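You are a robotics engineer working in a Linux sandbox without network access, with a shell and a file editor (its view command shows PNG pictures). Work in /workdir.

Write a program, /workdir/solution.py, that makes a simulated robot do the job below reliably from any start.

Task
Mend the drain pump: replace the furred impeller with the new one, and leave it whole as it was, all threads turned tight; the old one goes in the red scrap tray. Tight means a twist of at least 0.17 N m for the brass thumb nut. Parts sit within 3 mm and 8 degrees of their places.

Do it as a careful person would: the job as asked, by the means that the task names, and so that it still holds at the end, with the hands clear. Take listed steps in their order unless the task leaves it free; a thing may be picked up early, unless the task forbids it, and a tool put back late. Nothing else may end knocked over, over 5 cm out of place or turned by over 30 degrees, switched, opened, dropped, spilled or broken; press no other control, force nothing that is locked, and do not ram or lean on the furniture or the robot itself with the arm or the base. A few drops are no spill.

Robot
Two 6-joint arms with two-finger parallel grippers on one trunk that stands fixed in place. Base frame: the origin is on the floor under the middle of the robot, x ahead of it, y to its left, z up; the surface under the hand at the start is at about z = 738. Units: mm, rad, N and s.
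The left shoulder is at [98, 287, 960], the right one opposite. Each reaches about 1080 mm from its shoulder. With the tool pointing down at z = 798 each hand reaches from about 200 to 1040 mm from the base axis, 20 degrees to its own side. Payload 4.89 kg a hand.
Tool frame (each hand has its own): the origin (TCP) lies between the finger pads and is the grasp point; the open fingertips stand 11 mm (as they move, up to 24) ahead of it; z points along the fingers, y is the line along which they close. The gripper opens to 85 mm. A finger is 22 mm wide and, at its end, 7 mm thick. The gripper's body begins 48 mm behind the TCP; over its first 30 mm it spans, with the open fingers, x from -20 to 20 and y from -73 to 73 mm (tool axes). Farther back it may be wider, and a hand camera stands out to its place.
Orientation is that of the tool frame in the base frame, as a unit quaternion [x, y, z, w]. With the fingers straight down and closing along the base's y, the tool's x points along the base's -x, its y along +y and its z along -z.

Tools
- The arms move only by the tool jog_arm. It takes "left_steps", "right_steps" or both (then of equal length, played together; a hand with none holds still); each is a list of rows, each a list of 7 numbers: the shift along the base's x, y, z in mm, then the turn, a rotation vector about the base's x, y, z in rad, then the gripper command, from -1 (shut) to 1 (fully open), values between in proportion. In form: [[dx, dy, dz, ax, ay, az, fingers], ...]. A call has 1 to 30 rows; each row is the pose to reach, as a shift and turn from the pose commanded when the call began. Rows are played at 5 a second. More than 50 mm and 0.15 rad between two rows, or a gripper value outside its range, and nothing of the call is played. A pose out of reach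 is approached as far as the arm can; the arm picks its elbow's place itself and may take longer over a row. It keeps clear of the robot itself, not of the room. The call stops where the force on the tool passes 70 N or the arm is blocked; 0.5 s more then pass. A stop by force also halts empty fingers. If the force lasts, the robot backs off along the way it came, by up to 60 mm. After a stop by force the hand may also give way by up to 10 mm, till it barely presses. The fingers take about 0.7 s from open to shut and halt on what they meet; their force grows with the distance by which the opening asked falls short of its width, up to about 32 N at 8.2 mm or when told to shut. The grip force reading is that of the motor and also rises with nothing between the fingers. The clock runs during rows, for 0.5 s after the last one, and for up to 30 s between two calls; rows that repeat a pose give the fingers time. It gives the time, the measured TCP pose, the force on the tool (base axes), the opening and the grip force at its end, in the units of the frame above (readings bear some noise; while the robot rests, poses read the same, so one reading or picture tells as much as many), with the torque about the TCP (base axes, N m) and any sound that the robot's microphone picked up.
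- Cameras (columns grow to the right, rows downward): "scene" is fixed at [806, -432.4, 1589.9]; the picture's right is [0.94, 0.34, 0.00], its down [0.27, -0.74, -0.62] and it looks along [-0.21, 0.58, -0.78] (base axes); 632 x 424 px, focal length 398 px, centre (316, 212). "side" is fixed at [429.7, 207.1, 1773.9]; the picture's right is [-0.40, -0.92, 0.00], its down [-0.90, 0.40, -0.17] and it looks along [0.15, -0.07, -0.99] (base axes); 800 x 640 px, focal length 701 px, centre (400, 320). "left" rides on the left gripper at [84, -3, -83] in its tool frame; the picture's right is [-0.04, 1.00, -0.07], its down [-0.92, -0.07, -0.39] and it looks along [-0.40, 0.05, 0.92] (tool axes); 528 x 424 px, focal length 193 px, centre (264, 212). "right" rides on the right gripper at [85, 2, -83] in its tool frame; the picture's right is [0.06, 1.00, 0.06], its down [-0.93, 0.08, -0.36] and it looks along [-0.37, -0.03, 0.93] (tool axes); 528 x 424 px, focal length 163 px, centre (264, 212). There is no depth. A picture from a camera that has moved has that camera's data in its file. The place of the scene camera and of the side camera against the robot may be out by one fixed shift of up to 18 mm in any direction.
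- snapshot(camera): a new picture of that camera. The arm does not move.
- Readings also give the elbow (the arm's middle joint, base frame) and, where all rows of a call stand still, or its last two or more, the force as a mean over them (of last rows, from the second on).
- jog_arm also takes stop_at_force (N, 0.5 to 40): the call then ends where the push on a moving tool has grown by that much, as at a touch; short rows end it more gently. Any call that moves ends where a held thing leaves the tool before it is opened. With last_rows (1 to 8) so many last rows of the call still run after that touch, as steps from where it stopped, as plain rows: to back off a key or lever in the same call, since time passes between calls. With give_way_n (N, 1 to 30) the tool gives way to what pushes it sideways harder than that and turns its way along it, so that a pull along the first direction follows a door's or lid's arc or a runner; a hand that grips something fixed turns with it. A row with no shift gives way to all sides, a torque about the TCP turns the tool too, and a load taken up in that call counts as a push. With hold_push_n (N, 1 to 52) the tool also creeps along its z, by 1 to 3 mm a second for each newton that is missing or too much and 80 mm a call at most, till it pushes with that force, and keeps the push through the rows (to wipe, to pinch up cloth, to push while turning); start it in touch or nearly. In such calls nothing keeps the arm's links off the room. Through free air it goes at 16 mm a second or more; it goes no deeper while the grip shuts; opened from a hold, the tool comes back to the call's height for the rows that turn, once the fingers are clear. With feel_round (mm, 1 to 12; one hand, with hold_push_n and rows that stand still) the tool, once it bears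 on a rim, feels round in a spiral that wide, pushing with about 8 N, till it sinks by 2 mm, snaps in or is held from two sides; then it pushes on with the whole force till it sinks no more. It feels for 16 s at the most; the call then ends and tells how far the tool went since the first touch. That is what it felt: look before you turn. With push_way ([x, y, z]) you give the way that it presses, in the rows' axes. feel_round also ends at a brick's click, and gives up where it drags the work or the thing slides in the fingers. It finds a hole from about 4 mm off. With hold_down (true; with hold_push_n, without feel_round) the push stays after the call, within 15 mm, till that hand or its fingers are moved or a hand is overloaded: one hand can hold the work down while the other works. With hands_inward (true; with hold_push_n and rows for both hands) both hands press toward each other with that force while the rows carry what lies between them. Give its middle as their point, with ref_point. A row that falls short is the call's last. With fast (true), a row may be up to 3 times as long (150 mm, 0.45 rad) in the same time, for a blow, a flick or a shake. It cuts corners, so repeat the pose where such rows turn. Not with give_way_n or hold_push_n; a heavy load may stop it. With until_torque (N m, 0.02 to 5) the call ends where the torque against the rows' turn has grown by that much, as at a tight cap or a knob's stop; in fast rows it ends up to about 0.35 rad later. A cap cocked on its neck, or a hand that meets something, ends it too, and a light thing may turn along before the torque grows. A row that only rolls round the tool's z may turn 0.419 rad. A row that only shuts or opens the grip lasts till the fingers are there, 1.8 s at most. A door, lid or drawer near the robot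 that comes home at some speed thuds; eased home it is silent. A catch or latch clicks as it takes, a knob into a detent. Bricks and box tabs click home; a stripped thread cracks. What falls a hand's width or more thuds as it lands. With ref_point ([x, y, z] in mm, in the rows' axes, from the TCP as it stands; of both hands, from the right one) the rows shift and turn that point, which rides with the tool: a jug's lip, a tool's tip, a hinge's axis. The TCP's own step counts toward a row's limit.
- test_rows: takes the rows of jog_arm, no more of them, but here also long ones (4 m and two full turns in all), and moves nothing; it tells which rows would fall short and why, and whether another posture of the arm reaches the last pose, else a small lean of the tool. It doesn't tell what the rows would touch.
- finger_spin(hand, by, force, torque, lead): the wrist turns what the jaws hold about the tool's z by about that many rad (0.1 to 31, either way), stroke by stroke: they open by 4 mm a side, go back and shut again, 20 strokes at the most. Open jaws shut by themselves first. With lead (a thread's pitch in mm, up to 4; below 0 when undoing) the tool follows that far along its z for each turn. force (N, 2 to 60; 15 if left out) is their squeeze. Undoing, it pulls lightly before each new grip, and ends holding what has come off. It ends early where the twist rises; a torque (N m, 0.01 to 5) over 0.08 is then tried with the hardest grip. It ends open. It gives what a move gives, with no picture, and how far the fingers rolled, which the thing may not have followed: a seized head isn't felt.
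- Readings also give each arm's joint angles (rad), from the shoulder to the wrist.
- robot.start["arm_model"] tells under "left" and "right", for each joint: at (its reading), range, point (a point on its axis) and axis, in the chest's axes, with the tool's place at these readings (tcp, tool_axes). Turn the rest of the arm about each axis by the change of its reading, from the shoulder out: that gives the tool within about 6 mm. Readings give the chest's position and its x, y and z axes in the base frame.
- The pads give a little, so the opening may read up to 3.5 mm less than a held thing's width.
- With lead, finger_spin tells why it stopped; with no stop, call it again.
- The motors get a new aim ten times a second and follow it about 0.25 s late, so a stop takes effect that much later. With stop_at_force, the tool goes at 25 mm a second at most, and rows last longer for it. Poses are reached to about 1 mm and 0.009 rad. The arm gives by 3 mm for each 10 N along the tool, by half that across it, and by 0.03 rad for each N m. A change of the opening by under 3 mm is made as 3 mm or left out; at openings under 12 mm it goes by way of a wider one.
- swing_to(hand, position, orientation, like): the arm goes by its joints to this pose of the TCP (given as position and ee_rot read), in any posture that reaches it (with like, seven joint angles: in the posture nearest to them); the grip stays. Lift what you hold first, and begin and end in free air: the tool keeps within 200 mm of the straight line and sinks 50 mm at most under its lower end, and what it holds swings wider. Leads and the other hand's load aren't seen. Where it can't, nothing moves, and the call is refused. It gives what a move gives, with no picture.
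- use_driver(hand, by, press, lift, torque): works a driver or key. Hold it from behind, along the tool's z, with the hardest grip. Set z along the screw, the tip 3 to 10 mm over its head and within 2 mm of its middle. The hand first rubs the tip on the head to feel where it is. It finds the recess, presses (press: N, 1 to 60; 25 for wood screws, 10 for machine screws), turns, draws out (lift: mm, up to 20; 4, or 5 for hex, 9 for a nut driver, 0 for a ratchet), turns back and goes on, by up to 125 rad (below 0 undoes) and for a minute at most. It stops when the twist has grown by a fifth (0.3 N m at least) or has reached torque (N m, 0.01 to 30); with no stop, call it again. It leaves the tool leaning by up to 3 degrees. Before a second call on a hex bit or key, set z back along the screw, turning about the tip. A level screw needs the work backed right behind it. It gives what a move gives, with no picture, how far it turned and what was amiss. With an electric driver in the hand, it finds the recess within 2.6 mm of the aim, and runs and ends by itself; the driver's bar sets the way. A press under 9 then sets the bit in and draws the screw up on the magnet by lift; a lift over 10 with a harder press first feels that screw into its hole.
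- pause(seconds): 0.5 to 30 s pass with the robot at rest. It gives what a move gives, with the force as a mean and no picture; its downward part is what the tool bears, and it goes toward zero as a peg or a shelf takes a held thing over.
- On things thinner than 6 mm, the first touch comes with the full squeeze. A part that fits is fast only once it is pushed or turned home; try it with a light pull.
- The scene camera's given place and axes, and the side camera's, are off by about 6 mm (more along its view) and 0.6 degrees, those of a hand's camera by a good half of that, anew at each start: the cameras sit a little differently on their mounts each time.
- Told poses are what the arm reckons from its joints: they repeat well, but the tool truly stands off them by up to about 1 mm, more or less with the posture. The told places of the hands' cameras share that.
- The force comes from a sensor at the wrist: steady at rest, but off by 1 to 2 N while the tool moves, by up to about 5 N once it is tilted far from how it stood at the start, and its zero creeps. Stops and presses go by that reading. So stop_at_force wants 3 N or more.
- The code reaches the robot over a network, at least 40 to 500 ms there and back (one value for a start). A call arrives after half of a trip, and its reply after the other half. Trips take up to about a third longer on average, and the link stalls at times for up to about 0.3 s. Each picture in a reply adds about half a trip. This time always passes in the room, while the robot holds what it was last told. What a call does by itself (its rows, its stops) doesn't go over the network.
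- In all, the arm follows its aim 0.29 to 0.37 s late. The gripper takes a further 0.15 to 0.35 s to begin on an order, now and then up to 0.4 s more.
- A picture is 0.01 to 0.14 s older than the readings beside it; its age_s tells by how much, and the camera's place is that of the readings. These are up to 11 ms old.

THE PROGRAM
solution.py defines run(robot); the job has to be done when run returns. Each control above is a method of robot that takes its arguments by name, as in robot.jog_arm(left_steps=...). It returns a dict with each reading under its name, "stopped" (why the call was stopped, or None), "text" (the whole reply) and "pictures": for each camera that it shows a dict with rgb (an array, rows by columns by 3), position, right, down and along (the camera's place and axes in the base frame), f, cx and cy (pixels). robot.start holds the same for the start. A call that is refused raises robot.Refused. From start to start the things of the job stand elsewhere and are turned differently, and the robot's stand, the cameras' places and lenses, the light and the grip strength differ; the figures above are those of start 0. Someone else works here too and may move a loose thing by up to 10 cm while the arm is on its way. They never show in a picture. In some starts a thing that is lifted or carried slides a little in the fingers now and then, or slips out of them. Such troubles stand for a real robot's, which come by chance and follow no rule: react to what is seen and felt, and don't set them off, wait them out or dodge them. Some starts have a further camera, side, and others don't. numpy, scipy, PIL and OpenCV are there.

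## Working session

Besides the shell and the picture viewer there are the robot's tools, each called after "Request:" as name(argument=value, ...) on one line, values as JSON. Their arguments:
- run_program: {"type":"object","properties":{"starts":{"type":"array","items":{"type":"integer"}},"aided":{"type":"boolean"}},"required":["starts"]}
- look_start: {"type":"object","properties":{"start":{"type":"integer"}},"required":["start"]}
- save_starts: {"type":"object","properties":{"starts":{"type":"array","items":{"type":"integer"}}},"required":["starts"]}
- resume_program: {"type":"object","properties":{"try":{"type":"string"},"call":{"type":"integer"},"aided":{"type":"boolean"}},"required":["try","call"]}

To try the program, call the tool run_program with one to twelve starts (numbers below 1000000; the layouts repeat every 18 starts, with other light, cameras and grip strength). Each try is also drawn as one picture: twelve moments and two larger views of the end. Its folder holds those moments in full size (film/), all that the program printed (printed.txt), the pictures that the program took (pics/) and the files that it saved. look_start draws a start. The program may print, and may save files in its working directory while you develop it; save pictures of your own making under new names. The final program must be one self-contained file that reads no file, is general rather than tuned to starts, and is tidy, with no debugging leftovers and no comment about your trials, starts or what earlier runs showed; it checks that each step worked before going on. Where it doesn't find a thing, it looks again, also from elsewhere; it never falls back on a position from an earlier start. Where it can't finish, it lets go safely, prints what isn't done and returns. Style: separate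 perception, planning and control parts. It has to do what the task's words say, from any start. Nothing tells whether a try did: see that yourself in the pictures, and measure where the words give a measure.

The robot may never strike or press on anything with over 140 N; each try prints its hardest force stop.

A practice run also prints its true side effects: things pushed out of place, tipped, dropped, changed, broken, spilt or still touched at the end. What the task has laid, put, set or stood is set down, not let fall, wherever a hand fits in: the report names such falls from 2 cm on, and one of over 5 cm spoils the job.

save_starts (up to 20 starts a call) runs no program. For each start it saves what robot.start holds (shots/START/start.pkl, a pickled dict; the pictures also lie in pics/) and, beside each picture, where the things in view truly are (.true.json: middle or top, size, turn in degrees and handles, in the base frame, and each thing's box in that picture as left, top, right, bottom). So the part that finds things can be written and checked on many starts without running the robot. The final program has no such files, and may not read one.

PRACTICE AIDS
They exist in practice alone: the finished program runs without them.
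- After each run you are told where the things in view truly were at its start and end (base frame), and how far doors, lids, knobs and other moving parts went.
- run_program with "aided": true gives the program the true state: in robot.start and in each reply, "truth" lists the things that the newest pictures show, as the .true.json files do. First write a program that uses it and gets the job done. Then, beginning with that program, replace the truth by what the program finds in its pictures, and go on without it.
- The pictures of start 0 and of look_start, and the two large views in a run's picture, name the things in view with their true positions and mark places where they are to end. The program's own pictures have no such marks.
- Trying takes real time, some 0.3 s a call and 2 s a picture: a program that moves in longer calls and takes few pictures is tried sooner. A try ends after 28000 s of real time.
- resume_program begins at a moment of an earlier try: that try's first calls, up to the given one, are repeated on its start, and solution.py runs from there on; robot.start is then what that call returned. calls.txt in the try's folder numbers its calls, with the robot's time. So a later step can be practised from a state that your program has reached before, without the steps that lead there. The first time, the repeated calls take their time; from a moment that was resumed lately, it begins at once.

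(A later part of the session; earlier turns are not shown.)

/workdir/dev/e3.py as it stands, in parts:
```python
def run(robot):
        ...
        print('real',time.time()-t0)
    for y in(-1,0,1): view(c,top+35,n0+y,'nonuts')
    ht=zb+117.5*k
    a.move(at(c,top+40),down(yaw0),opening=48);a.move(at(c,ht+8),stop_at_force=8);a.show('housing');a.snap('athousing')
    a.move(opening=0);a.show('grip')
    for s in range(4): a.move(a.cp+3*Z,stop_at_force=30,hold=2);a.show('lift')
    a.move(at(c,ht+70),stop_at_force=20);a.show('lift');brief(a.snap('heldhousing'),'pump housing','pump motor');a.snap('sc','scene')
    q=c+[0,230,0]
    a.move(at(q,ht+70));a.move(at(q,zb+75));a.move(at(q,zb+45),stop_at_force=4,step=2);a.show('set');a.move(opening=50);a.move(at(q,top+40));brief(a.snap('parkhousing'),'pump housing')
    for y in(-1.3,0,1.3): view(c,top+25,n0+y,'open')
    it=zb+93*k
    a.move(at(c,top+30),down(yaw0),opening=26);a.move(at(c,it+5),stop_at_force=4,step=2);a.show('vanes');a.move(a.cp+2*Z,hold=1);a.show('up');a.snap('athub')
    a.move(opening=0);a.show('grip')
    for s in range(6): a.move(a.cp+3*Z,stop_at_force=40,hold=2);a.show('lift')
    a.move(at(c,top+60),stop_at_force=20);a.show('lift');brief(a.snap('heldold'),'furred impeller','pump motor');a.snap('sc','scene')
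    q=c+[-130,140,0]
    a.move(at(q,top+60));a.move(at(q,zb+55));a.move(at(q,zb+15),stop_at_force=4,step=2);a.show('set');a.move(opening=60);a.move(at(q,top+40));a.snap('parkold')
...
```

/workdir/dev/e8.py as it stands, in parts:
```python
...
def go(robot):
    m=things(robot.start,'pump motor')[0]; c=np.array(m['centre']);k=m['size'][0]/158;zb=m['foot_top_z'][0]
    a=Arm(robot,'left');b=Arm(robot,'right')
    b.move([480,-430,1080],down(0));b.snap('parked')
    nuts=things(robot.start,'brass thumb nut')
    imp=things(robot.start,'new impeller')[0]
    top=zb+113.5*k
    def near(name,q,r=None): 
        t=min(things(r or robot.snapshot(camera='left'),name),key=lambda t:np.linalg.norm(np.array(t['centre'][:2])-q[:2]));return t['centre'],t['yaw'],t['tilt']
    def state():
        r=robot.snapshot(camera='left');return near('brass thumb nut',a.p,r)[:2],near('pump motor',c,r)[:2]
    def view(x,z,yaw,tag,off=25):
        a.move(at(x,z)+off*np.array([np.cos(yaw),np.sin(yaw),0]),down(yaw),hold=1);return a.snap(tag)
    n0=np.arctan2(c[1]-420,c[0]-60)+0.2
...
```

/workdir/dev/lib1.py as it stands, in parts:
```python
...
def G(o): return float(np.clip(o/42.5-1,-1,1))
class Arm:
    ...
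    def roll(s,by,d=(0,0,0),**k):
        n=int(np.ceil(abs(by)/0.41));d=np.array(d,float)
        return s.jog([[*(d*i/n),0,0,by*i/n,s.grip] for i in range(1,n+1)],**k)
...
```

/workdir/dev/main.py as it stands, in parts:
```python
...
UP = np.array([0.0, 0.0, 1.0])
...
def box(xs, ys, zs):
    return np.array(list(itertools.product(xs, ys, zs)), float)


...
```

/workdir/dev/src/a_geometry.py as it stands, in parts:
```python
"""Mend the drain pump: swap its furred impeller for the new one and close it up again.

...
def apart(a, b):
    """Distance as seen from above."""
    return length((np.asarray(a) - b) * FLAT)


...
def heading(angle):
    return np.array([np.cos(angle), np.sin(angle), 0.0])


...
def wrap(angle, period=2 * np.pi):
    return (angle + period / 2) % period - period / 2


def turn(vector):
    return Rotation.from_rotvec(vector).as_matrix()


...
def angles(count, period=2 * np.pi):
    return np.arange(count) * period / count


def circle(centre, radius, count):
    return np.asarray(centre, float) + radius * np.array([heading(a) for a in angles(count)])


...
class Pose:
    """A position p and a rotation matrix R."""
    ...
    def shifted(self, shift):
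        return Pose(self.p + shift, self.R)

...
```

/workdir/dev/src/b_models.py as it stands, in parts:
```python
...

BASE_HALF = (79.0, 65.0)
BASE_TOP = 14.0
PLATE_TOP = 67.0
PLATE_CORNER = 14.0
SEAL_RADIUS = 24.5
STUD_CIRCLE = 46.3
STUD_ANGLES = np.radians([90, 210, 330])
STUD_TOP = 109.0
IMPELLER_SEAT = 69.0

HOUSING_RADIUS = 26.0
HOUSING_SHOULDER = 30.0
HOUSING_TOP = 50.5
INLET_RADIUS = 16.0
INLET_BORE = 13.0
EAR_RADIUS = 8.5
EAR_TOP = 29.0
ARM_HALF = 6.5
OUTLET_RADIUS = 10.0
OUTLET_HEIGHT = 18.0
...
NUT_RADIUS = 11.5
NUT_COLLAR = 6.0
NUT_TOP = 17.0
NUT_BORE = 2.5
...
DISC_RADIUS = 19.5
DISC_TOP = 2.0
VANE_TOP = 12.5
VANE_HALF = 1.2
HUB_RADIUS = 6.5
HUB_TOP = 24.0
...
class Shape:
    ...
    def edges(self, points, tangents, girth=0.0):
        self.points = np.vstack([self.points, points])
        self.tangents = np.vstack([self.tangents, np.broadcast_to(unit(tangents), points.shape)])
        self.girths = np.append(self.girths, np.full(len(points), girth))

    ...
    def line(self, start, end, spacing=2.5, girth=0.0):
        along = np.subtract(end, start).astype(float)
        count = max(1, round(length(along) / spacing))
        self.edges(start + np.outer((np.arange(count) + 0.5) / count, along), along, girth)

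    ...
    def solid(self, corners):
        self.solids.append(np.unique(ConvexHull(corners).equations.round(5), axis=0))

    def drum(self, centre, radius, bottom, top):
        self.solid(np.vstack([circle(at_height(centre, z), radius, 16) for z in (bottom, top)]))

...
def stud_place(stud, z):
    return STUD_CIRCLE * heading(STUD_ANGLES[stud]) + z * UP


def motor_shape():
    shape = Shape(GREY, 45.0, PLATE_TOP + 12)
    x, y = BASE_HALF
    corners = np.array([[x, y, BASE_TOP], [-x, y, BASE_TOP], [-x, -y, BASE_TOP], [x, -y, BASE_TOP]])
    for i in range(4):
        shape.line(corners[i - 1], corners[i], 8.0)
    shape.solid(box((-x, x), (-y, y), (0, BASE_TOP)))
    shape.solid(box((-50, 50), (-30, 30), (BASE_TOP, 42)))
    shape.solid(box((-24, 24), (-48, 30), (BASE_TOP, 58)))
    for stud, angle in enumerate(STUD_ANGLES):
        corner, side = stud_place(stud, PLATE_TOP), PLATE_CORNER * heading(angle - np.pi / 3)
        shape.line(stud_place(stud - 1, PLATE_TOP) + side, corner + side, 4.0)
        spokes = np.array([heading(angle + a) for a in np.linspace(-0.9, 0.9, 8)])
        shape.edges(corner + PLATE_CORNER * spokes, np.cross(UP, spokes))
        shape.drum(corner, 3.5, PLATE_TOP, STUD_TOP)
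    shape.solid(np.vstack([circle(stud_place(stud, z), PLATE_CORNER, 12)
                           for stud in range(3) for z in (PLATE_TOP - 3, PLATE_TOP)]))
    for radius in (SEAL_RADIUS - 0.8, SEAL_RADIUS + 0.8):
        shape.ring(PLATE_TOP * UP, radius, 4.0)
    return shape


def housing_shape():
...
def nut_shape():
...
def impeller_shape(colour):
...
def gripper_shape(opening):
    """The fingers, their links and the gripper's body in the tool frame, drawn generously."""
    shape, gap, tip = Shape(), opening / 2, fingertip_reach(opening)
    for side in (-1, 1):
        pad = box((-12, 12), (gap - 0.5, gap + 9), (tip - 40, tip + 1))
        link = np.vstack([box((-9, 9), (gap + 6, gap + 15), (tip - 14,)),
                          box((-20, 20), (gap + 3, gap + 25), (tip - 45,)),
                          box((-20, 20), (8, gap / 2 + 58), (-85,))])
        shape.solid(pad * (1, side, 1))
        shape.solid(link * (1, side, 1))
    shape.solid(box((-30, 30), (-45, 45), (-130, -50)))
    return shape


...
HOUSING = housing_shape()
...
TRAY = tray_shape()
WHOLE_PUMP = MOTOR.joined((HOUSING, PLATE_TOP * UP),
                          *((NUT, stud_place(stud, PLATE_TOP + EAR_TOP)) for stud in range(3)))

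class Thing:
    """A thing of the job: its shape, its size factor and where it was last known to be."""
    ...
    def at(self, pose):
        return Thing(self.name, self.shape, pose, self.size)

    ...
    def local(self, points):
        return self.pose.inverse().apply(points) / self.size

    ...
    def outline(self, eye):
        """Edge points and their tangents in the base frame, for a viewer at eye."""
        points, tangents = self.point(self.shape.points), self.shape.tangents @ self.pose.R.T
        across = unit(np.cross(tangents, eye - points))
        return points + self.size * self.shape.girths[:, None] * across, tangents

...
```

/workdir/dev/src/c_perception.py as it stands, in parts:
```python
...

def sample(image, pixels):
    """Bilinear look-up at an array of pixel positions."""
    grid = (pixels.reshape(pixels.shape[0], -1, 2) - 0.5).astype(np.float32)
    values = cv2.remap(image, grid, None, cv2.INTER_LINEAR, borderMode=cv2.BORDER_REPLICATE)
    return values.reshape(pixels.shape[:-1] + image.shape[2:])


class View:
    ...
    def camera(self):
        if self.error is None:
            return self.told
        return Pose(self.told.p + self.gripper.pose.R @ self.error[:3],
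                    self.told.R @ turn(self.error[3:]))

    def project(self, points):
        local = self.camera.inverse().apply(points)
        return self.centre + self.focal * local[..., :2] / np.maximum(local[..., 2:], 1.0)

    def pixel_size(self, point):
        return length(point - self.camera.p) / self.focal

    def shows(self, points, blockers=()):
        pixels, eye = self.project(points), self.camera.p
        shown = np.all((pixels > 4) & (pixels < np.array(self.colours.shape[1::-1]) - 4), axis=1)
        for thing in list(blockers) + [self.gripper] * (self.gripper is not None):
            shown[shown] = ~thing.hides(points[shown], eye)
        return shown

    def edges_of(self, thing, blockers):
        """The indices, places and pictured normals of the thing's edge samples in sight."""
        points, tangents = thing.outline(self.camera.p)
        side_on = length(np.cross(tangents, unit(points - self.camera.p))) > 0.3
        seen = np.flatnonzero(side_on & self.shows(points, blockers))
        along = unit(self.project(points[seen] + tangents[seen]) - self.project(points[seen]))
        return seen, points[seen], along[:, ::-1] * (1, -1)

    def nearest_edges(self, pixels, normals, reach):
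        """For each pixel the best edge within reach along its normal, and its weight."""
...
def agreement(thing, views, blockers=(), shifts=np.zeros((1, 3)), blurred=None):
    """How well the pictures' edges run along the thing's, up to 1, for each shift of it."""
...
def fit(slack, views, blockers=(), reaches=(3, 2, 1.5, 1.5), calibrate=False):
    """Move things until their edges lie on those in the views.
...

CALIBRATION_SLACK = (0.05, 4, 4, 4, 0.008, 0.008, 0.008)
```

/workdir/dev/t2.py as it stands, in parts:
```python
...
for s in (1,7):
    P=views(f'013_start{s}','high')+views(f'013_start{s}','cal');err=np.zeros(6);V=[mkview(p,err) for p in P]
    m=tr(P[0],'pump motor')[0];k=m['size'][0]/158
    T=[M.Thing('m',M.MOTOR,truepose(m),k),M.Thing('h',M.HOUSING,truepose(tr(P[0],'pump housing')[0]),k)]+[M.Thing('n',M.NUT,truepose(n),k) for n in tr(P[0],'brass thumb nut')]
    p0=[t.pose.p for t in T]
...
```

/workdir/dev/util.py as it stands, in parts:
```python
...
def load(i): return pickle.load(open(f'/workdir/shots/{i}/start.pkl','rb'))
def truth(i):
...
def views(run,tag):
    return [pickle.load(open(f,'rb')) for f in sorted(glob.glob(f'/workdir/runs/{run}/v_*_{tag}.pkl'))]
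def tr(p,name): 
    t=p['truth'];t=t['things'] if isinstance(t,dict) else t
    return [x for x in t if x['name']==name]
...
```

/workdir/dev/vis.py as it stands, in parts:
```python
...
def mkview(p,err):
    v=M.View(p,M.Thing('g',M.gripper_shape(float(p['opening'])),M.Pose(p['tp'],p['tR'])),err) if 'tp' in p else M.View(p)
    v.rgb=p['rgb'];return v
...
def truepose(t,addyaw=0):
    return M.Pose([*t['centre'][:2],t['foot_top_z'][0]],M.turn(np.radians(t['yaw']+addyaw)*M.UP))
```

View /workdir/dev/a.png

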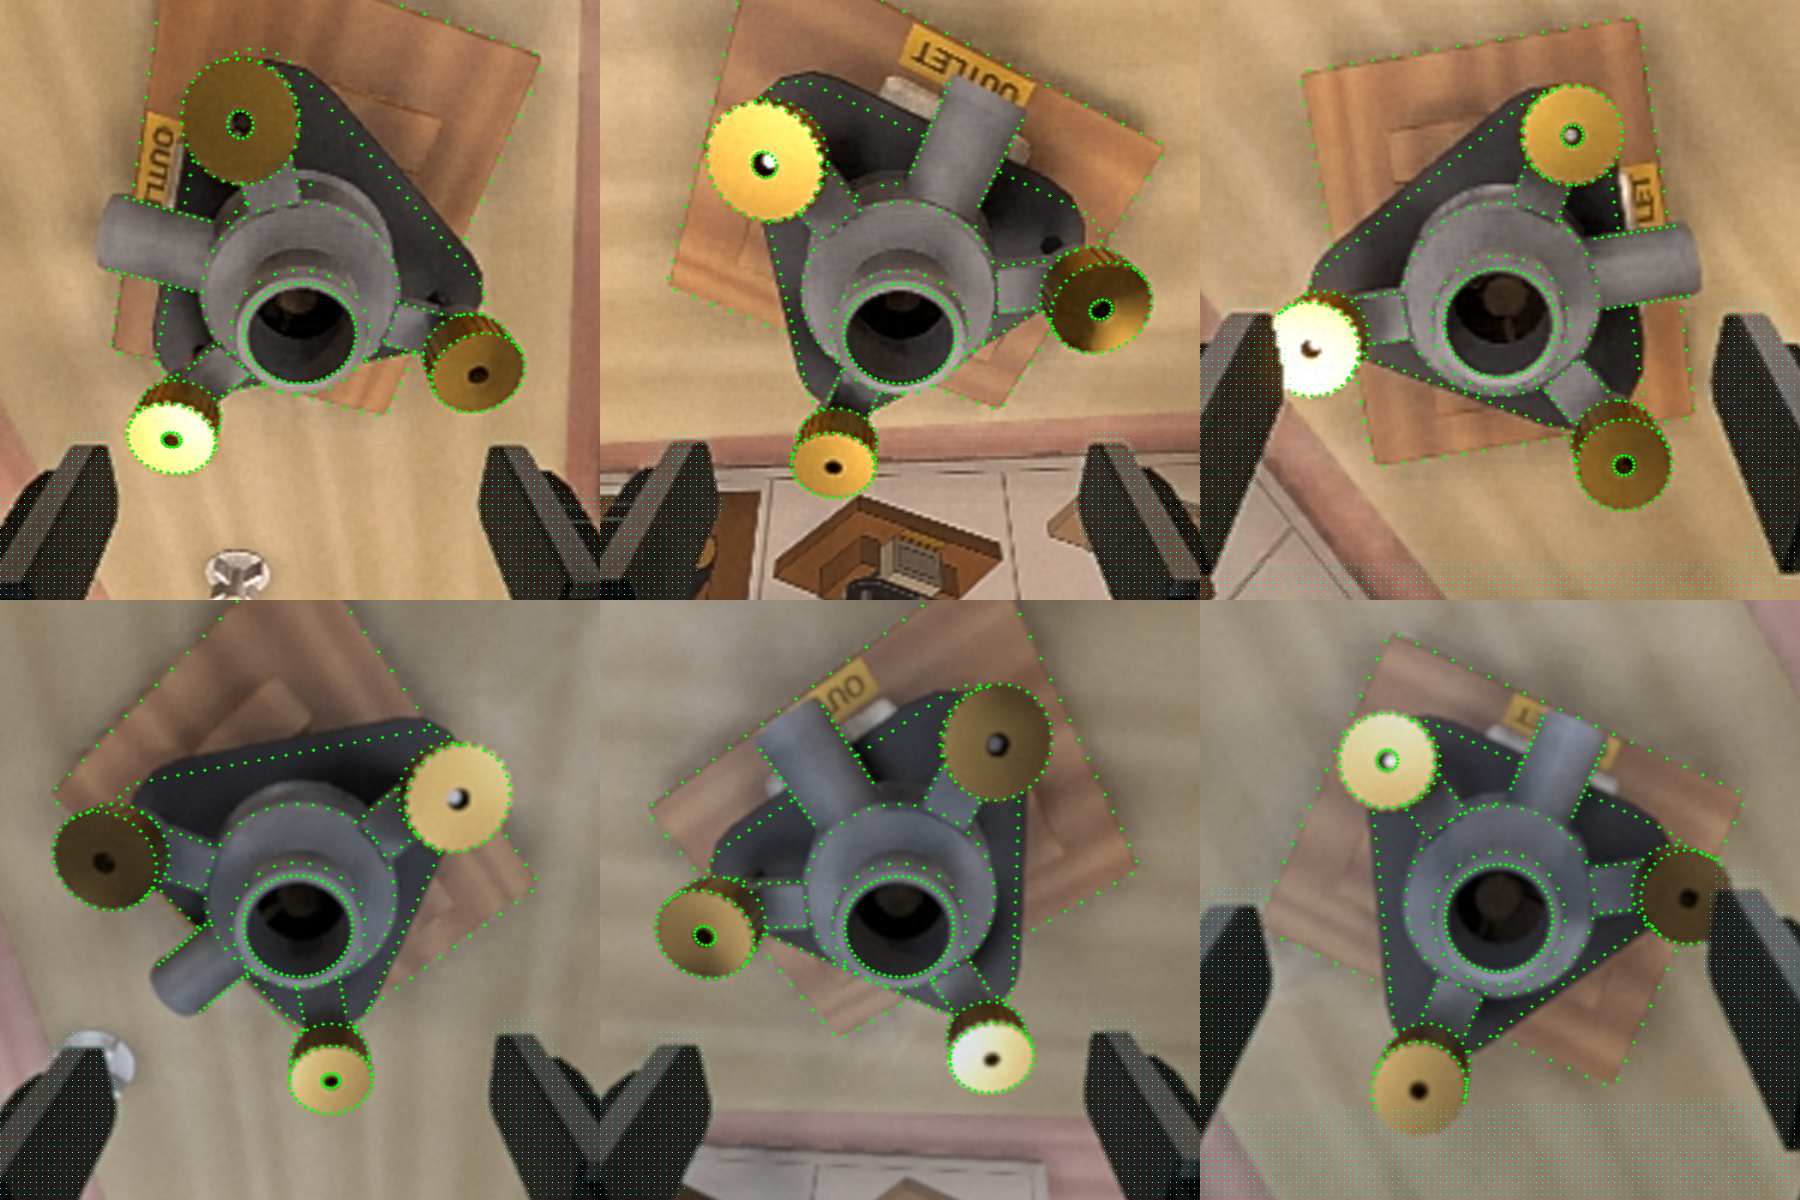

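```bash
cd /workdir/dev && python3 - <<'EOF'
import re
s=open('src/b_models.py').read()
s=s.replace("BASE_HALF = (79.0, 65.0)\nBASE_TOP = 14.0","BASE_HALF_X = 79.0\nBASE_HALF_Y = 65.0\nBASE_TOP = 18.0").replace("x, y = BASE_HALF","x, y = BASE_HALF_X, BASE_HALF_Y")
s=s.replace("PLATE_CORNER = 14.0","PLATE_CIRCLE = 41.0\nPLATE_CORNER = 19.0")
s=s.replace('''    for stud, angle in enumerate(STUD_ANGLES):
        corner, side = stud_place(stud, PLATE_TOP), PLATE_CORNER * heading(angle - np.pi / 3)
        shape.line(stud_place(stud - 1, PLATE_TOP) + side, corner + side, 4.0)
        spokes = np.array([heading(angle + a) for a in np.linspace(-0.9, 0.9, 8)])
        shape.edges(corner + PLATE_CORNER * spokes, np.cross(UP, spokes))
        shape.drum(corner, 3.5, PLATE_TOP, STUD_TOP)
    shape.solid(np.vstack([circle(stud_place(stud, z), PLATE_CORNER, 12)
                           for stud in range(3) for z in (PLATE_TOP - 3, PLATE_TOP)]))
''','''    lobes = [PLATE_CIRCLE * heading(angle) + PLATE_TOP * UP for angle in STUD_ANGLES]
    for stud, angle in enumerate(STUD_ANGLES):
        side = PLATE_CORNER * heading(angle - np.pi / 3)
        shape.line(lobes[stud - 1] + side, lobes[stud] + side, 3.0)
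        spokes = np.array([heading(angle + a) for a in np.linspace(-0.95, 0.95, 14)])
        shape.edges(lobes[stud] + PLATE_CORNER * spokes, np.cross(UP, spokes))
        shape.drum(stud_place(stud, 0), 3.5, PLATE_TOP, STUD_TOP)
    shape.solid(np.vstack([circle(lobe - below * UP, PLATE_CORNER, 12)
                           for lobe in lobes for below in (0, 3)]))
''')
s=s.replace("shape.solid(box((-30, 30), (-45, 45), (-130, -50)))","shape.solid(box((-22, 22), (-45, 45), (-130, -55)))")
s=s.replace("SEAL_RADIUS = 24.5","SEAL_INNER = 23.7\nSEAL_OUTER = 25.3").replace("(SEAL_RADIUS - 0.8, SEAL_RADIUS + 0.8)","(SEAL_INNER, SEAL_OUTER)")
open('src/b_models.py','w').write(s)
EOF
cat > dims.py <<'EOF'
from vis import *
import itertools
names='BASE_HALF_X BASE_HALF_Y BASE_TOP PLATE_TOP PLATE_CIRCLE PLATE_CORNER SEAL_INNER SEAL_OUTER STUD_CIRCLE HOUSING_RADIUS HOUSING_SHOULDER HOUSING_TOP INLET_RADIUS INLET_BORE EAR_RADIUS EAR_TOP ARM_HALF OUTLET_RADIUS OUTLET_HEIGHT NUT_RADIUS NUT_COLLAR NUT_TOP NUT_BORE DISC_RADIUS DISC_TOP VANE_TOP VANE_HALF HUB_RADIUS HUB_TOP'.split()
def shapes(): return {'pump motor':M.motor_shape(),'pump housing':M.housing_shape(),'brass thumb nut':M.nut_shape(),'new impeller':M.impeller_shape(M.GREY),'furred impeller':M.impeller_shape(M.DARK)}
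data=[]
for run,sets in [(f'013_start{s}',(['high','cal'],['imp'])) for s in (0,1,2,5,7,10,12,13,15,17)]+[(f'005_start{s}',(['high','cal'],['nonuts'],['open','parkhousing'])) for s in (0,2,3)]:
    err=np.zeros(6);G=[];k=None
    for tags in sets:
        P=sum((views(run,t) for t in tags),[]);k=k or tr(P[0],'pump motor')[0]['size'][0]/158
        S=shapes()
        T=[M.Thing(n,S[n],truepose(t),k) for n in S for t in tr(P[0],n) if t['tilt']<3 and (tags!=['imp'] or n=='new impeller') and not(n=='furred impeller' and 'open' not in tags)]
        for t in T: t.p0=t.pose
        G.append(([mkview(p,err) for p in P],T))
    n=7+4*sum(len(T) for _,T in G)
    data.append(dict(run=run,G=G,err=err,k=k,x=np.zeros(n),sig=np.array([.002,4,4,4,.008,.008,.008]+[.4,.4,.4,.01]*((n-7)//4))))
def setx(d,x):
    c=x*d['sig'];d['err'][:]=c[1:7];i=7
    for V,T in d['G']:
        for t in T: t.size=d['k']+c[0];t.pose=M.Pose(t.p0.p+c[i:i+3],M.turn(c[i+3]*M.UP)@t.p0.R);i+=4
def setS(d,S):
    for V,T in d['G']:
        for t in T:t.shape=S[t.name]
for it,reach in enumerate((8,6,4,3,3,2,2,1.5,1.5)):
    S=shapes();SS=[]
    for n in names:
        v=getattr(M,n);setattr(M,n,v+1e-3);SS.append(shapes());setattr(M,n,v)
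    H=np.eye(len(names))*(1e6 if it<3 else .3);g=np.zeros(len(names));rms=[]
    for d in data:
        setS(d,S);setx(d,d['x']);m=[]
        for V,T in d['G']:
            for v,t in itertools.product(V,T):
                seen,P,N=v.edges_of(t,T)
                if len(seen) and t.name!='furred impeller': m.append((v,t,seen,N,*v.nearest_edges(v.project(P),N,reach)))
        res=lambda:np.concatenate([((v.project(t.outline(v.camera.p)[0][s])-F)*N).sum(1) for v,t,s,N,F,w in m])
        r=res();w=np.concatenate([x[-1] for x in m])/(1+(3*r/reach)**2);A=[];B=[]
        for e in np.eye(len(d['x'])): setx(d,d['x']+.01*e);A.append((res()-r)/.01)
        setx(d,d['x'])
        for s in SS: setS(d,s);B.append((res()-r)/1e-3)
        setS(d,S);A=np.array(A).T;B=np.array(B).T;B[abs(B)>20]=0;w=w*0.3
        d['AA']=np.linalg.inv(A.T*w@A+np.eye(A.shape[1]));d['AB']=A.T*w@B;d['a']=-(A.T*w@r)-d['x']
        H+=B.T*w@B-d['AB'].T@d['AA']@d['AB'];g+=-(B.T*w@r)-d['AB'].T@d['AA']@d['a'];rms.append(np.sqrt(np.average(r*r,weights=w)))
    step=np.linalg.solve(H,g)
    for n,s in zip(names,step): setattr(M,n,getattr(M,n)+s)
    for d in data: d['x']+=d['AA']@(d['a']-d['AB']@step)
print(np.array(rms));print({n:round(float(getattr(M,n)),2) for n in names})
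for d in data:
    setx(d,d['x']);T=d['G'][0][1];m=T[0]
    N=[m.local(t.pose.p) for t in T if 'nut' in t.name]
    print(d['run'],'dk%.4f'%(m.size-d['k']),d['err'][:3],np.degrees(d['err'][3:]),'h',m.local(T[1].pose.p),'nut r',np.array([M.apart(n,0) for n in N]),'z',np.array([n[2] for n in N]))
EOF
time python3 dims.py
```

```text
[0.35 0.32 0.32 0.33 0.34 0.3  0.32 0.34 0.33 0.34 0.34 0.3  0.38]
{'BASE_HALF_X': 79.13, 'BASE_HALF_Y': 65.09, 'BASE_TOP': 17.35, 'PLATE_TOP': 66.02, 'PLATE_CIRCLE': 40.69, 'PLATE_CORNER': 20.32, 'SEAL_INNER': 22.98, 'SEAL_OUTER': 26.0, 'STUD_CIRCLE': 46.33, 'HOUSING_RADIUS': 26.54, 'HOUSING_SHOULDER': 28.23, 'HOUSING_TOP': 50.81, 'INLET_RADIUS': 14.92, 'INLET_BORE': 11.92, 'EAR_RADIUS': 8.49, 'EAR_TOP': 29.78, 'ARM_HALF': 6.62, 'OUTLET_RADIUS': 10.39, 'OUTLET_HEIGHT': 15.23, 'NUT_RADIUS': 11.47, 'NUT_COLLAR': 6.47, 'NUT_TOP': 16.29, 'NUT_BORE': 2.01, 'DISC_RADIUS': 19.65, 'DISC_TOP': 2.34, 'VANE_TOP': 10.13, 'VANE_HALF': 0.41, 'HUB_RADIUS': 6.31, 'HUB_TOP': 22.87}
013_start0 dk-0.0003 [ 0.57 -0.04  1.5 ] [-0.19  0.11  0.24] h [-0.49 -0.16 66.68] nut r [46.31 46.42 46.51] z [97.27 96.29 98.09]
013_start1 dk0.0020 [-0.3   2.81 -1.44] [-0.21 -0.08 -0.21] h [-0.04  0.63 66.67] nut r [46.19 46.47 46.42] z [96.35 97.37 97.39]
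013_start2 dk0.0021 [ 1.75 -1.18  1.03] [ 0.08 -0.35  0.13] h [-0.1  -0.03 66.53] nut r [46.54 46.65 46.56] z [97.58 96.54 97.58]
013_start5 dk0.0001 [-1.06 -1.05  2.59] [-0.01  0.26 -0.25] h [-0.36 -0.35 66.73] nut r [46.32 46.41 46.34] z [97.9  96.27 97.32]
013_start7 dk0.0002 [-3.31 -0.6  -3.61] [ 0.02 -0.24 -0.54] h [-0.06 -0.03 66.67] nut r [46.36 46.47 46.41] z [97.09 97.72 97.75]
013_start10 dk0.0004 [ 0.79  3.7  -1.92] [ 0.1  -0.08 -0.12] h [ 0.01 -0.15 66.72] nut r [46.23 46.5  46.43] z [96.84 96.8  96.74]
013_start12 dk-0.0003 [-2.12  0.36  5.4 ] [ 0.24  0.01 -0.12] h [-0.07 -0.02 66.89] nut r [46.32 46.35 46.26] z [96.86 96.75 97.01]
013_start13 dk-0.0006 [ 1.21 -0.62 -0.52] [ 0.14 -0.09 -0.04] h [-0.01 -0.01 66.31] nut r [46.54 46.39 46.43] z [96.2  96.08 96.73]
013_start15 dk-0.0014 [-0.74 -4.31 -1.74] [ 0.01 -0.44  0.15] h [-0.11  0.   66.99] nut r [46.22 46.35 46.3 ] z [97.84 96.87 96.95]
013_start17 dk-0.0003 [ 0.56 -0.01  3.76] [ 0.18 -0.32  0.17] h [ 0.26  0.07 66.98] nut r [46.5  46.06 46.6 ] z [97.09 97.09 97.24]
005_start0 dk-0.0013 [ 0.43 -0.    1.53] [-0.16  0.06  0.24] h [-0.47 -0.11 66.77] nut r [46.3  46.44 46.49] z [97.32 96.25 98.11]
005_start2 dk0.0018 [ 0.37 -3.74  1.63] [0.05 0.31 0.2 ] h [ 0.12 -0.12 66.73] nut r [46.59 46.5  46.58] z [97.66 96.76 97.79]
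005_start3 dk-0.0024 [ 0.49 -0.27  1.03] [ 0.11 -0.22 -0.09] h [ 0.09  0.04 67.07] nut r [46.04 46.45 46.41] z [97.21 97.37 98.29]
real	0m50.444s
user	1m1.129s
sys	0m1.182s
```

```bash
cd /workdir/dev && python3 - <<'EOF'
import re
s=open('src/b_models.py').read()
for k,v in dict(BASE_TOP=17.4,PLATE_TOP=66.0,PLATE_CIRCLE=40.7,PLATE_CORNER=20.3,SEAL_INNER=23.1,SEAL_OUTER=25.9,HOUSING_RADIUS=26.5,HOUSING_SHOULDER=28.2,HOUSING_TOP=50.8,INLET_RADIUS=15.0,INLET_BORE=11.9,EAR_TOP=29.8,ARM_HALF=6.6,OUTLET_RADIUS=10.4,OUTLET_HEIGHT=15.2,NUT_COLLAR=6.5,NUT_TOP=16.4,NUT_BORE=2.0,DISC_RADIUS=19.6,DISC_TOP=2.3,HUB_RADIUS=6.4,HUB_TOP=23.7).items():
    s=re.sub(rf'^{k} = .*$',f'{k} = {v}',s,flags=re.M)
s=s.replace("IMPELLER_SEAT = 69.0","HOUSING_SEAT = 66.7\nIMPELLER_SEAT = 69.0\nNUT_SEAT = 96.4").replace("(HOUSING, PLATE_TOP * UP)","(HOUSING, HOUSING_SEAT * UP)").replace("PLATE_TOP + EAR_TOP","NUT_SEAT")
open('src/b_models.py','w').write(s)
s=open('src/c_perception.py').read()
s=s.replace("\n\nCALIBRATION_SLACK = (0.05, 4, 4, 4, 0.008, 0.008, 0.008)\n","")
s=s.replace("def sample(image","CALIBRATION_SLACK = (0.05, 4, 4, 4, 0.008, 0.008, 0.008)\n\n\ndef sample(image")
s+='''

def ground(centre, radius, cell):
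    """A square grid of level points round the centre."""
    steps = np.arange(-round(radius / cell), round(radius / cell) + 1) * cell
    return centre + np.dstack([*np.meshgrid(steps, steps), np.zeros((len(steps),) * 2)])


def spots(thing, views, radius, count, blockers=()):
    """The likeliest places for the thing's middle: spots of its colour and width."""
    cell = thing.shape.radius / 6
    grid = ground(thing.middle, radius + 12 * cell, cell)
    total, looks = np.zeros(grid.shape[:2]), np.zeros(grid.shape[:2])
    for view in views:
        smooth = cv2.GaussianBlur(view.colours, (0, 0), 1.0)
        tint = cv2.GaussianBlur(sample(smooth, view.project(grid)) @ thing.shape.colour, (0, 0), 2.2)
        around = [np.roll(tint, shift, (0, 1))
                  for shift in circle(0 * UP, 11, 8)[:, :2].round().astype(int)]
        shown = view.shows(grid.reshape(-1, 3), blockers).reshape(looks.shape)
        total += shown * np.sqrt(np.maximum(tint - np.sort(around, axis=0)[-2], 0))
        looks += shown
    merit = total / (looks + 0.5) * (apart(grid, thing.middle) <= radius)
    places = []
    while len(places) < count and merit.max() > 0:
        places.append(grid[np.unravel_index(merit.argmax(), merit.shape)])
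        merit[apart(grid, places[-1]) < 1.5 * thing.shape.radius] = 0
    return places


def attitudes(shape, tilts=(0.0,)):
    """A thing's distinct rotations with its axis at these tilts, closely spaced."""
    found = []
    for tilt in tilts:
        level = abs(np.sin(tilt)) < 0.01
        extent = apart(shape.points, 0).max() * shape.period
        yaws = angles(max(1, round(extent / (6 if level else 10))), shape.period)
        for hinge, yaw in itertools.product(angles(1 if level else 12), yaws):
            found.append(turn(tilt * heading(hinge)) @ turn(yaw * UP))
    return found


def match(thing, views, places, rotations, slack, blockers=()):
    """The best fit of a thing near these places, in these rotations: (agreement, pose)."""
    cell = max(1.0, slack[0] / 3)
    levels = np.array([-1, 0, 1]) * slack[2] if slack[2] > 3 else [0]
    shifts = np.vstack([ground(z * UP, 2 * slack[0], cell).reshape(-1, 3) for z in levels])
    blur = [max(0.7, 0.5 * cell / view.pixel_size(thing.middle)) for view in views]
    blurred = [cv2.GaussianBlur(v.directions, (0, 0), b) for v, b in zip(views, blur)]
    best = (0.0, thing.pose)
    for place in places:
        guesses = []
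        for R in rotations:
            guess = thing.at(Pose(place - R @ UP * thing.size * thing.shape.height, R))
            merits = agreement(guess, views, blockers, shifts, blurred)
            guess.pose = guess.pose.shifted(shifts[merits.argmax()])
            guesses.append((merits.max(), guess))
        for _, guess in sorted(guesses, key=lambda g: -g[0])[:3]:
            fit({guess: slack}, views, blockers, (round(2 + 2 * max(blur)), 3, 2, 1.5, 1.5))
            merit = agreement(guess, views, blockers)[0]
            if merit > best[0]:
                best = (merit, guess.pose)
    return best


'''
open('src/c_perception.py','w').write(s)
EOF
cat > t3.py <<'EOF'
from vis import *
import time
from scipy.spatial.transform import Rotation as Rot
def startviews(i):
    st=load(i);V=[]
    for h in('left','right'):
        p=dict(st['pictures'][h]);p.update(tp=st[h+'_position'],tR=Rot.from_quat(st[h+'_ee_rot']).as_matrix(),opening=st[h+'_opening']);V.append(mkview(p,np.zeros(6)))
    return V+[mkview(st['pictures']['scene'],None)]
if __name__=='__main__':
  for i in map(int,sys.argv[1:]):
    V=startviews(i);t=truth(i);out=[]
    for name,shape,sl,tilts in (('pump motor',M.WHOLE_PUMP,12,(0,)),('red scrap tray',M.TRAY,10,(0,)),('new impeller',M.NEW_IMPELLER,4,(0,))):
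        th=M.Thing(name,shape,M.Pose([680,50,749]),1.03);g=t[name][0];t0=time.time()
        S=M.spots(th,V,520,4);d=[int(M.apart(s,np.array(g['centre']))) for s in S]
        out.append(f'{d}')
        if shape is M.WHOLE_PUMP:
            R=[M.match(th,V,[s],M.attitudes(shape,tilts),(sl,sl,7,0,0,.1)) for s in S[:3]];m,p=max(R,key=lambda r:r[0])
            out.append(f"{np.array([r[0] for r in R])} {(p.p-truepose(g).p).round()} {np.degrees(M.wrap(p.yaw-np.radians(g['yaw']))):.0f} {time.time()-t0:.0f}s")
    print(i,*out,flush=True)
EOF
export OMP_NUM_THREADS=1 OPENBLAS_NUM_THREADS=1; python3 t3.py 0 1 2 3 4 5 6 7 8 > /tmp/o1 & sleep 1; OMP_NUM_THREADS=1 python3 t3.py 9 10 11 12 13 14 15 16 17; wait; cat /tmp/o1
```

```text
9 [16, 67, 223, 280] [0.43 0.23 0.07] [ 1. -0.  2.] 1 16s [28, 225, 74, 329] [15, 385, 461, 362]
10 [25, 409, 50, 395] [0.44 0.08 0.17] [-2. -0.  1.] 0 14s [4, 328, 304, 684] [5, 227, 269, 216]
11 [17, 215, 374, 122] [0.33 0.12 0.05] [-2. -2.  2.] -0 12s [11, 375, 305, 335] [553, 544, 9, 466]
12 [26, 429, 542, 342] [0.33 0.15 0.1 ] [ 0. -4. -0.] -0 10s [17, 359, 447, 483] [4, 296, 319, 188]
13 [21, 46, 439, 147] [0.29 0.16 0.13] [ 5. -2. -1.] -1 14s [8, 350, 338, 254] [627, 644, 8, 333]
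14 [26, 551, 45, 166] [0.34 0.14 0.33] [-2. -3. -2.] 1 12s [5, 271, 274, 295] [7, 409, 347, 506]
15 [7, 62, 125, 524] [0.35 0.23 0.14] [ 7.  4. -9.] -1 14s [8, 78, 82, 411] [6, 321, 278, 467]
16 [12, 491, 682, 632] [0.4  0.08 0.09] [-1. -4. -9.] 0 9s [9, 323, 508, 78] [5, 352, 404, 461]
17 [16, 424, 60, 171] [0.36 0.14 0.12] [ 6. -0. -6.] 1 12s [16, 97, 406, 326] [10, 333, 310, 269]
0 [19, 626, 52, 673] [0.38 0.11 0.15] [-4.  0. -0.] 1 17s [6, 412, 426, 407] [650, 3, 343, 312]
1 [18, 633, 185, 51] [0.42 0.18 0.1 ] [-4.  1.  5.] -1 14s [14, 626, 344, 462] [4, 451, 436, 296]
2 [13, 147, 511, 530] [0.33 0.1  0.07] [ 4.  2. -3.] 0 12s [5, 310, 286, 420] [15, 313, 337, 643]
3 [14, 67, 576, 318] [0.56 0.14 0.16] [ 4. -1. -2.] -0 12s [13, 240, 321, 240] [6, 282, 247, 265]
4 [46, 181, 37, 358] [0.35 0.07 0.21] [-11.   0.  12.] -0 13s [7, 312, 251, 354] [5, 353, 415, 375]
5 [4, 465, 196, 410] [0.35 0.15 0.08] [-3. -0.  5.] -0 12s [14, 277, 252, 510] [8, 402, 337, 305]
6 [69, 20, 189, 60] [0.12 0.28 0.06] [ 5.  1. -2.] 1 12s [13, 225, 343, 336] [8, 373, 495, 267]
7 [29, 590, 548, 642] [0.29 0.07 0.08] [ 4.  8. -4.] -0 9s [17, 74, 465, 395] [696, 7, 519, 487]
8 [21, 189, 48, 343] [0.46 0.09 0.27] [-2.  4.  2.] -0 12s [9, 241, 634, 338] [2, 407, 394, 170]
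```

```bash
cd /workdir/dev && sed -n 1,52p e5.py | cut -c1-260; python3 -c "
from util import *
s=load(0);m=s['arm_model'];print(type(m),{k:(v if k not in('left','right') else '') for k,v in m.items()});print(str(m['left'])[:1100]);print([k for k in s])"
```

```text
def at(x,z): return np.array([x[0],x[1],z])
def U(a): return np.array([np.cos(a),np.sin(a),0])
def run(robot):
    a=Arm(robot,'left');b=Arm(robot,'right')
    r=a.snap('open')
    m=things(r,'pump motor')[0]; c=np.array(m['centre']);k=m['size'][0]/158;zb=m['foot_top_z'][0]
    yaw=np.radians(m['yaw']);top=zb+113.5*k;zp=zb+67*k;yaw0=yaw+np.pi/2
    def view(x,z,yaw,tag,off=25):
        a.move(at(x,z)+off*U(yaw),down(yaw),hold=1);return a.snap(tag)
    az=np.radians(-130);t=np.radians(55)
    zt=-U(az)*np.sin(t)-Z*np.cos(t);xt=U(az+np.pi/2);Rb=np.column_stack([xt,np.cross(zt,xt),zt])
    up=-U(az)*np.cos(t)+Z*np.sin(t)
    q=at(c,zp)+34*k*U(yaw-np.pi/2)+7*up-24*zt
    a.move(at(c,top+30),opening=26);a.roll(np.radians(-130)-np.arctan2(-a.cR[1,0],-a.cR[0,0]))
    b.move(q-110*zt+60*Z,Rb,opening=0)
    b.move(q-30*zt+12*Z,step=20);b.move(q+6*Z,stop_at_force=8)
    b.move(q-10*Z,stop_at_force=5,step=1.5);b.show('touch')
    b.move(b.cp-8*Z,step=1,hold=2);b.show('press')
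    a.move(at(c,856),stop_at_force=8);a.move(opening=0)
    a.move(a.cp+16*Z,step=1,hold=2);a.show('lift');b.last=a.last;b.show('    helper')
    a.move(at(c,top+60),stop_at_force=10)
    b.move(b.cp+15*Z,step=4);b.move(b.cp-90*zt+20*Z,opening=85)
    b.move([500,-450,1050],down(0))
    a.roll(-a.wrist)
    q=np.array([674,-146,0])
    a.move(at(q,top+60));a.move(at(q,zb+55));a.move(at(q,zb+25),stop_at_force=4,step=2);a.move(opening=30);a.move(at(q,top),opening=60)
    i=np.array([577,187,0.]);iy=np.radians(-48)
    for y in(-1,1,0): view(i,zb+75,iy+y-0.6,'newimp',10)
    a.move(at(i,zb+60),down(iy),opening=26);a.move(at(i,zb+39),stop_at_force=4,step=2);a.show('athub');a.move(opening=0);a.show('grip')
    a.move(at(i,top+60));brief(a.snap('heldnew'),'new impeller')
    a.move(at(c,top+60),down(iy-1.3));a.move(at(c,875),step=20,hold=1);brief(a.snap('heldnew'),'new impeller','pump motor')
    a.move(at(c,850),stop_at_force=4,step=1);a.show('touch')
    for s in range(7):
        a.move(a.cp-2*Z,hold=2);a.show('push')
        if a.get('contact_force')[2]>30:break
    brief(a.snap('pushed'),'new impeller')
    a.move(at(a.cp,a.p[2]+2.5),step=2,hold=2);a.show('pulltest');a.move(a.cp-2.5*Z)
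    a.move(opening=26);a.move(at(c,top+25));a.move(opening=70)
    for y in(-1,0,1): r=view(c,top+25,y,'fitted')
    brief(r,'new impeller')
    h=np.array([646,542,0.])
    a.move(at(h,top+25))
    for y in(1,-1,0): view(h,zb+95,y,'loosehousing')
    a.move(at(h,zb+85),down(yaw0),opening=48);a.move(at(h,zb+58),stop_at_force=8);a.move(opening=0);a.show('grip')
    a.move(at(h,935));a.move(at(c,935));brief(a.snap('heldhousing'),'pump housing')
    a.move(at(c+[0,1,0],895),stop_at_force=5);a.show('down');brief(a.snap('heldhousing'),'pump housing')
    a.move(at(c+[0,1,0],868),stop_at_force=4,step=1);a.show('touch');brief(a.snap('sethousing'),'pump housing')
    a.move(at(c,868),stop_at_force=4,step=1);a.show('touch')
    for s in range(3): a.move(a.cp-2*Z,hold=2);a.show('push')
    a.move(at(c,a.p[2]));a.move(opening=48);a.move(at(c,top+40));brief(a.snap('sethousing'),'pump housing')
    n=np.array([697,451.5,0]);st=c+46*U(yaw0)
    a.move(at(n,top+40))
<class 'dict'> {'left': '', 'right': ''}
{'at': [-0.27576, -0.17785, 0.00017, 1.79961, 1.62281, 1.57045, -0.27419], 'range': [[-2.96706, 2.96706], [-1.65806, 1.95477], [0.0, 0.0], [0.03491, 2.86234], [-1.15192, 4.76475], [-2.96706, 2.96706], [-3.05433, 3.05433]], 'point': [[60.0, 420.0, 0.0], [97.6, 287.2, 0.0], [97.6, 287.2, 0.0], [-10.5, 392.8, 418.3], [366.2, 499.4, 398.3], [400.8, 377.2, 398.3], [497.2, 404.4, 298.4]], 'axis': [[0.0, 0.0, -1.0], [-0.2723, 0.9622, 0.0], [0.0, 0.0, 0.0], [-0.2723, 0.9622, 0.0], [0.2723, -0.9622, 0.0], [0.9622, 0.2723, 0.001], [-0.001, 0.0001, 1.0]], 'slides': [False, False, False, False, False, False, False], 'tcp': [497.3, 404.4, 156.4], 'tool_axes': [[-1.0, -0.0017, -0.001], [-0.0017, 1.0, -0.0001], [0.001, -0.0001, -1.0]]}
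['stopped', 'text', 'clock', 'left_position', 'left_ee_rot', 'left_contact_force', 'left_torque', 'left_opening', 'left_finger_force', 'left_joint angles', 'left_elbow', 'right_position', 'right_ee_rot', 'right_contact_force', 'right_torque', 'right_opening', 'right_finger_force', 'right_joint angles', 'right_elbow', 'chest position', 'chest axes', 'pictures', 'arm_model']
```

```bash
cd /workdir/dev && df -h . | tail -1; ls ../runs/013_start1/pics | head -8; cat > t4.py <<'EOF'
from vis import *
import time
def calib(run):
    P=(views(run,'high')+views(run,'cal'))[:4];err=np.zeros(6);V=[mkview(p,err) for p in P]
    m=tr(P[0],'pump motor')[0];k=m['size'][0]/158
    T=[M.Thing('m',M.MOTOR,truepose(m),k),M.Thing('h',M.HOUSING,truepose(tr(P[0],'pump housing')[0]),k)]+[M.Thing('n',M.NUT,truepose(n),k) for n in tr(P[0],'brass thumb nut')]
    M.fit({t:(3,3,.01 if t.name=='m' else 2,0,0,.03) for t in T},V,reaches=(8,6,4,3,2,2,1.5),calibrate=True)
    return err,T[0].size,m['foot_top_z'][0]
def test(run,tag,name,shape,tilts,cal=None,pick=slice(None)):
    err,k,zb=calib(cal or run);P=views(run,tag)[pick];V=[mkview(p,err) for p in P]
    g=min(tr(P[0],name),key=lambda t:M.apart(t['centre'],P[-1]['tp']))
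    th=M.Thing(name,shape,M.Pose([*(np.array(g['centre'][:2])+40),zb]),k);t0=time.time()
    S=M.spots(th,V,170,3);sl=(4,4,4,.15,.15,.15)
    A=[M.match(th,V,[s],M.attitudes(shape),sl) for s in S];t1=time.time()
    B=[M.match(th,V,[s],M.attitudes(shape,tilts),sl) for s in S]
    f=lambda R:(lambda m,p:f'{np.array([r[0] for r in R])} {(p.p-truepose(g).p).round(1)} tilt {np.degrees(p.tilt):.0f}')(*max(R,key=lambda r:r[0]))
    print(run[4:],[int(M.apart(s,np.array(g['centre']))) for s in S],f(A),'|',f(B),'true',g['tilt'],f'{t1-t0:.1f} {time.time()-t1:.1f}s',flush=True)
if __name__=='__main__':
    for s in (0,1,2,5,7,9,10,12,13,15,17): test(f'013_start{s}','imp','new impeller',M.NEW_IMPELLER,(0.5,))
    test('008_start0','sidenut','brass thumb nut',M.NUT,(0.82,np.pi/2,np.pi),'005_start0')
    test('007_start0','loosenut','brass thumb nut',M.NUT,(0.82,np.pi/2,np.pi),'005_start0')
    test('007_start0','loosehousing','pump housing',M.HOUSING,(np.pi,),'005_start0')
EOF
OMP_NUM_THREADS=1 python3 t4.py
```

```text
/dev/vda        252G  2.2G   79G   3% /
000_left.json
000_left.png
000_right.json
000_right.png
000_scene.json
000_scene.png
000_side.json
000_side.png
start0 [2, 146, 170] [0.68 0.21 0.16] [ 0.1 -0.1  1.4] tilt 1 | [0.44 0.21 0.15] [ 0.4 -0.1  1.1] tilt 19 true 0 0.4 1.0s
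start1 [4, 89, 111] [0.74 0.08 0.04] [ 0.3  0.5 -0.2] tilt 1 | [0.74 0.1  0.07] [ 0.3  0.5 -0.3] tilt 1 true 0 0.4 1.0s
start2 [5, 187, 181] [0.73 0.15 0.12] [ 0.8  0.2 -0. ] tilt 0 | [0.58 0.18 0.16] [0.7 0.3 1.2] tilt 6 true 0 0.3 0.9s
start5 [2, 134, 133] [0.73 0.13 0.14] [-0.5 -0.7  0.6] tilt 0 | [0.43 0.16 0.19] [-0.6 -0.6  2.2] tilt 20 true 0 0.4 1.0s
start7 [4, 215, 208] [0.76 0.19 0.19] [ 0.2 -0.2  0.6] tilt 0 | [0.61 0.32 0.24] [ 0.2 -0.2  1.2] tilt 7 true 0 0.3 0.9s
start9 [7, 225, 203] [0.38 0.19 0.23] [ 5.9  1.4 11.2] tilt 7 | [0.65 0.25 0.22] [ 6.3  1.5 12.8] tilt 31 true 32 0.4 1.1s
start10 [1, 208, 154] [0.68 0.2  0.1 ] [-0.  -0.  -0.6] tilt 1 | [0.61 0.6  0.09] [-0.1 -0.1 -0.6] tilt 6 true 0 0.4 1.1s
start12 [4, 88, 213] [0.73 0.08 0.05] [ 0.6 -0.3  0.7] tilt 1 | [0.73 0.1  0.1 ] [ 0.6 -0.3  0.7] tilt 2 true 0 0.4 1.2s
start13 [4, 182, 163] [0.7  0.14 0.21] [ 0.5  0.4 -0.6] tilt 0 | [0.48 0.18 0.23] [ 0.6  0.5 -0.4] tilt 15 true 0 0.4 1.0s
start15 [2, 82, 112] [0.66 0.03 0.03] [-0.  -0.6  0.9] tilt 1 | [0.43 0.05 0.05] [ 0.1 -0.5  0.8] tilt 18 true 0 0.4 1.2s
start17 [4, 98, 161] [0.68 0.15 0.08] [-0.5  0.5  0.2] tilt 2 | [0.65 0.13 0.13] [-0.4  0.6 -0.6] tilt 4 true 0 0.4 1.2s
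start0 [0, 179, 170] [0.71 0.21 0.27] [ 5.  -0.6  2. ] tilt 15 | [0.72 0.65 0.41] [-0.9 -1.7 25. ] tilt 166 true 47 0.2 0.5s
start0 [98, 52, 6] [0.82 0.86 0.88] [-0.2 -0.8  0.9] tilt 1 | [0.65 0.82 0.71] [-49.9  -1.1  21.7] tilt 173 true 0 0.1 0.4s
start0 [13, 49, 103] [0.84 0.1  0.12] [-0.5  0.4 -0.1] tilt 0 | [0.57 0.2  0.14] [-0.9  0.2 59.9] tilt 179 true 0 3.3 1.5s
```

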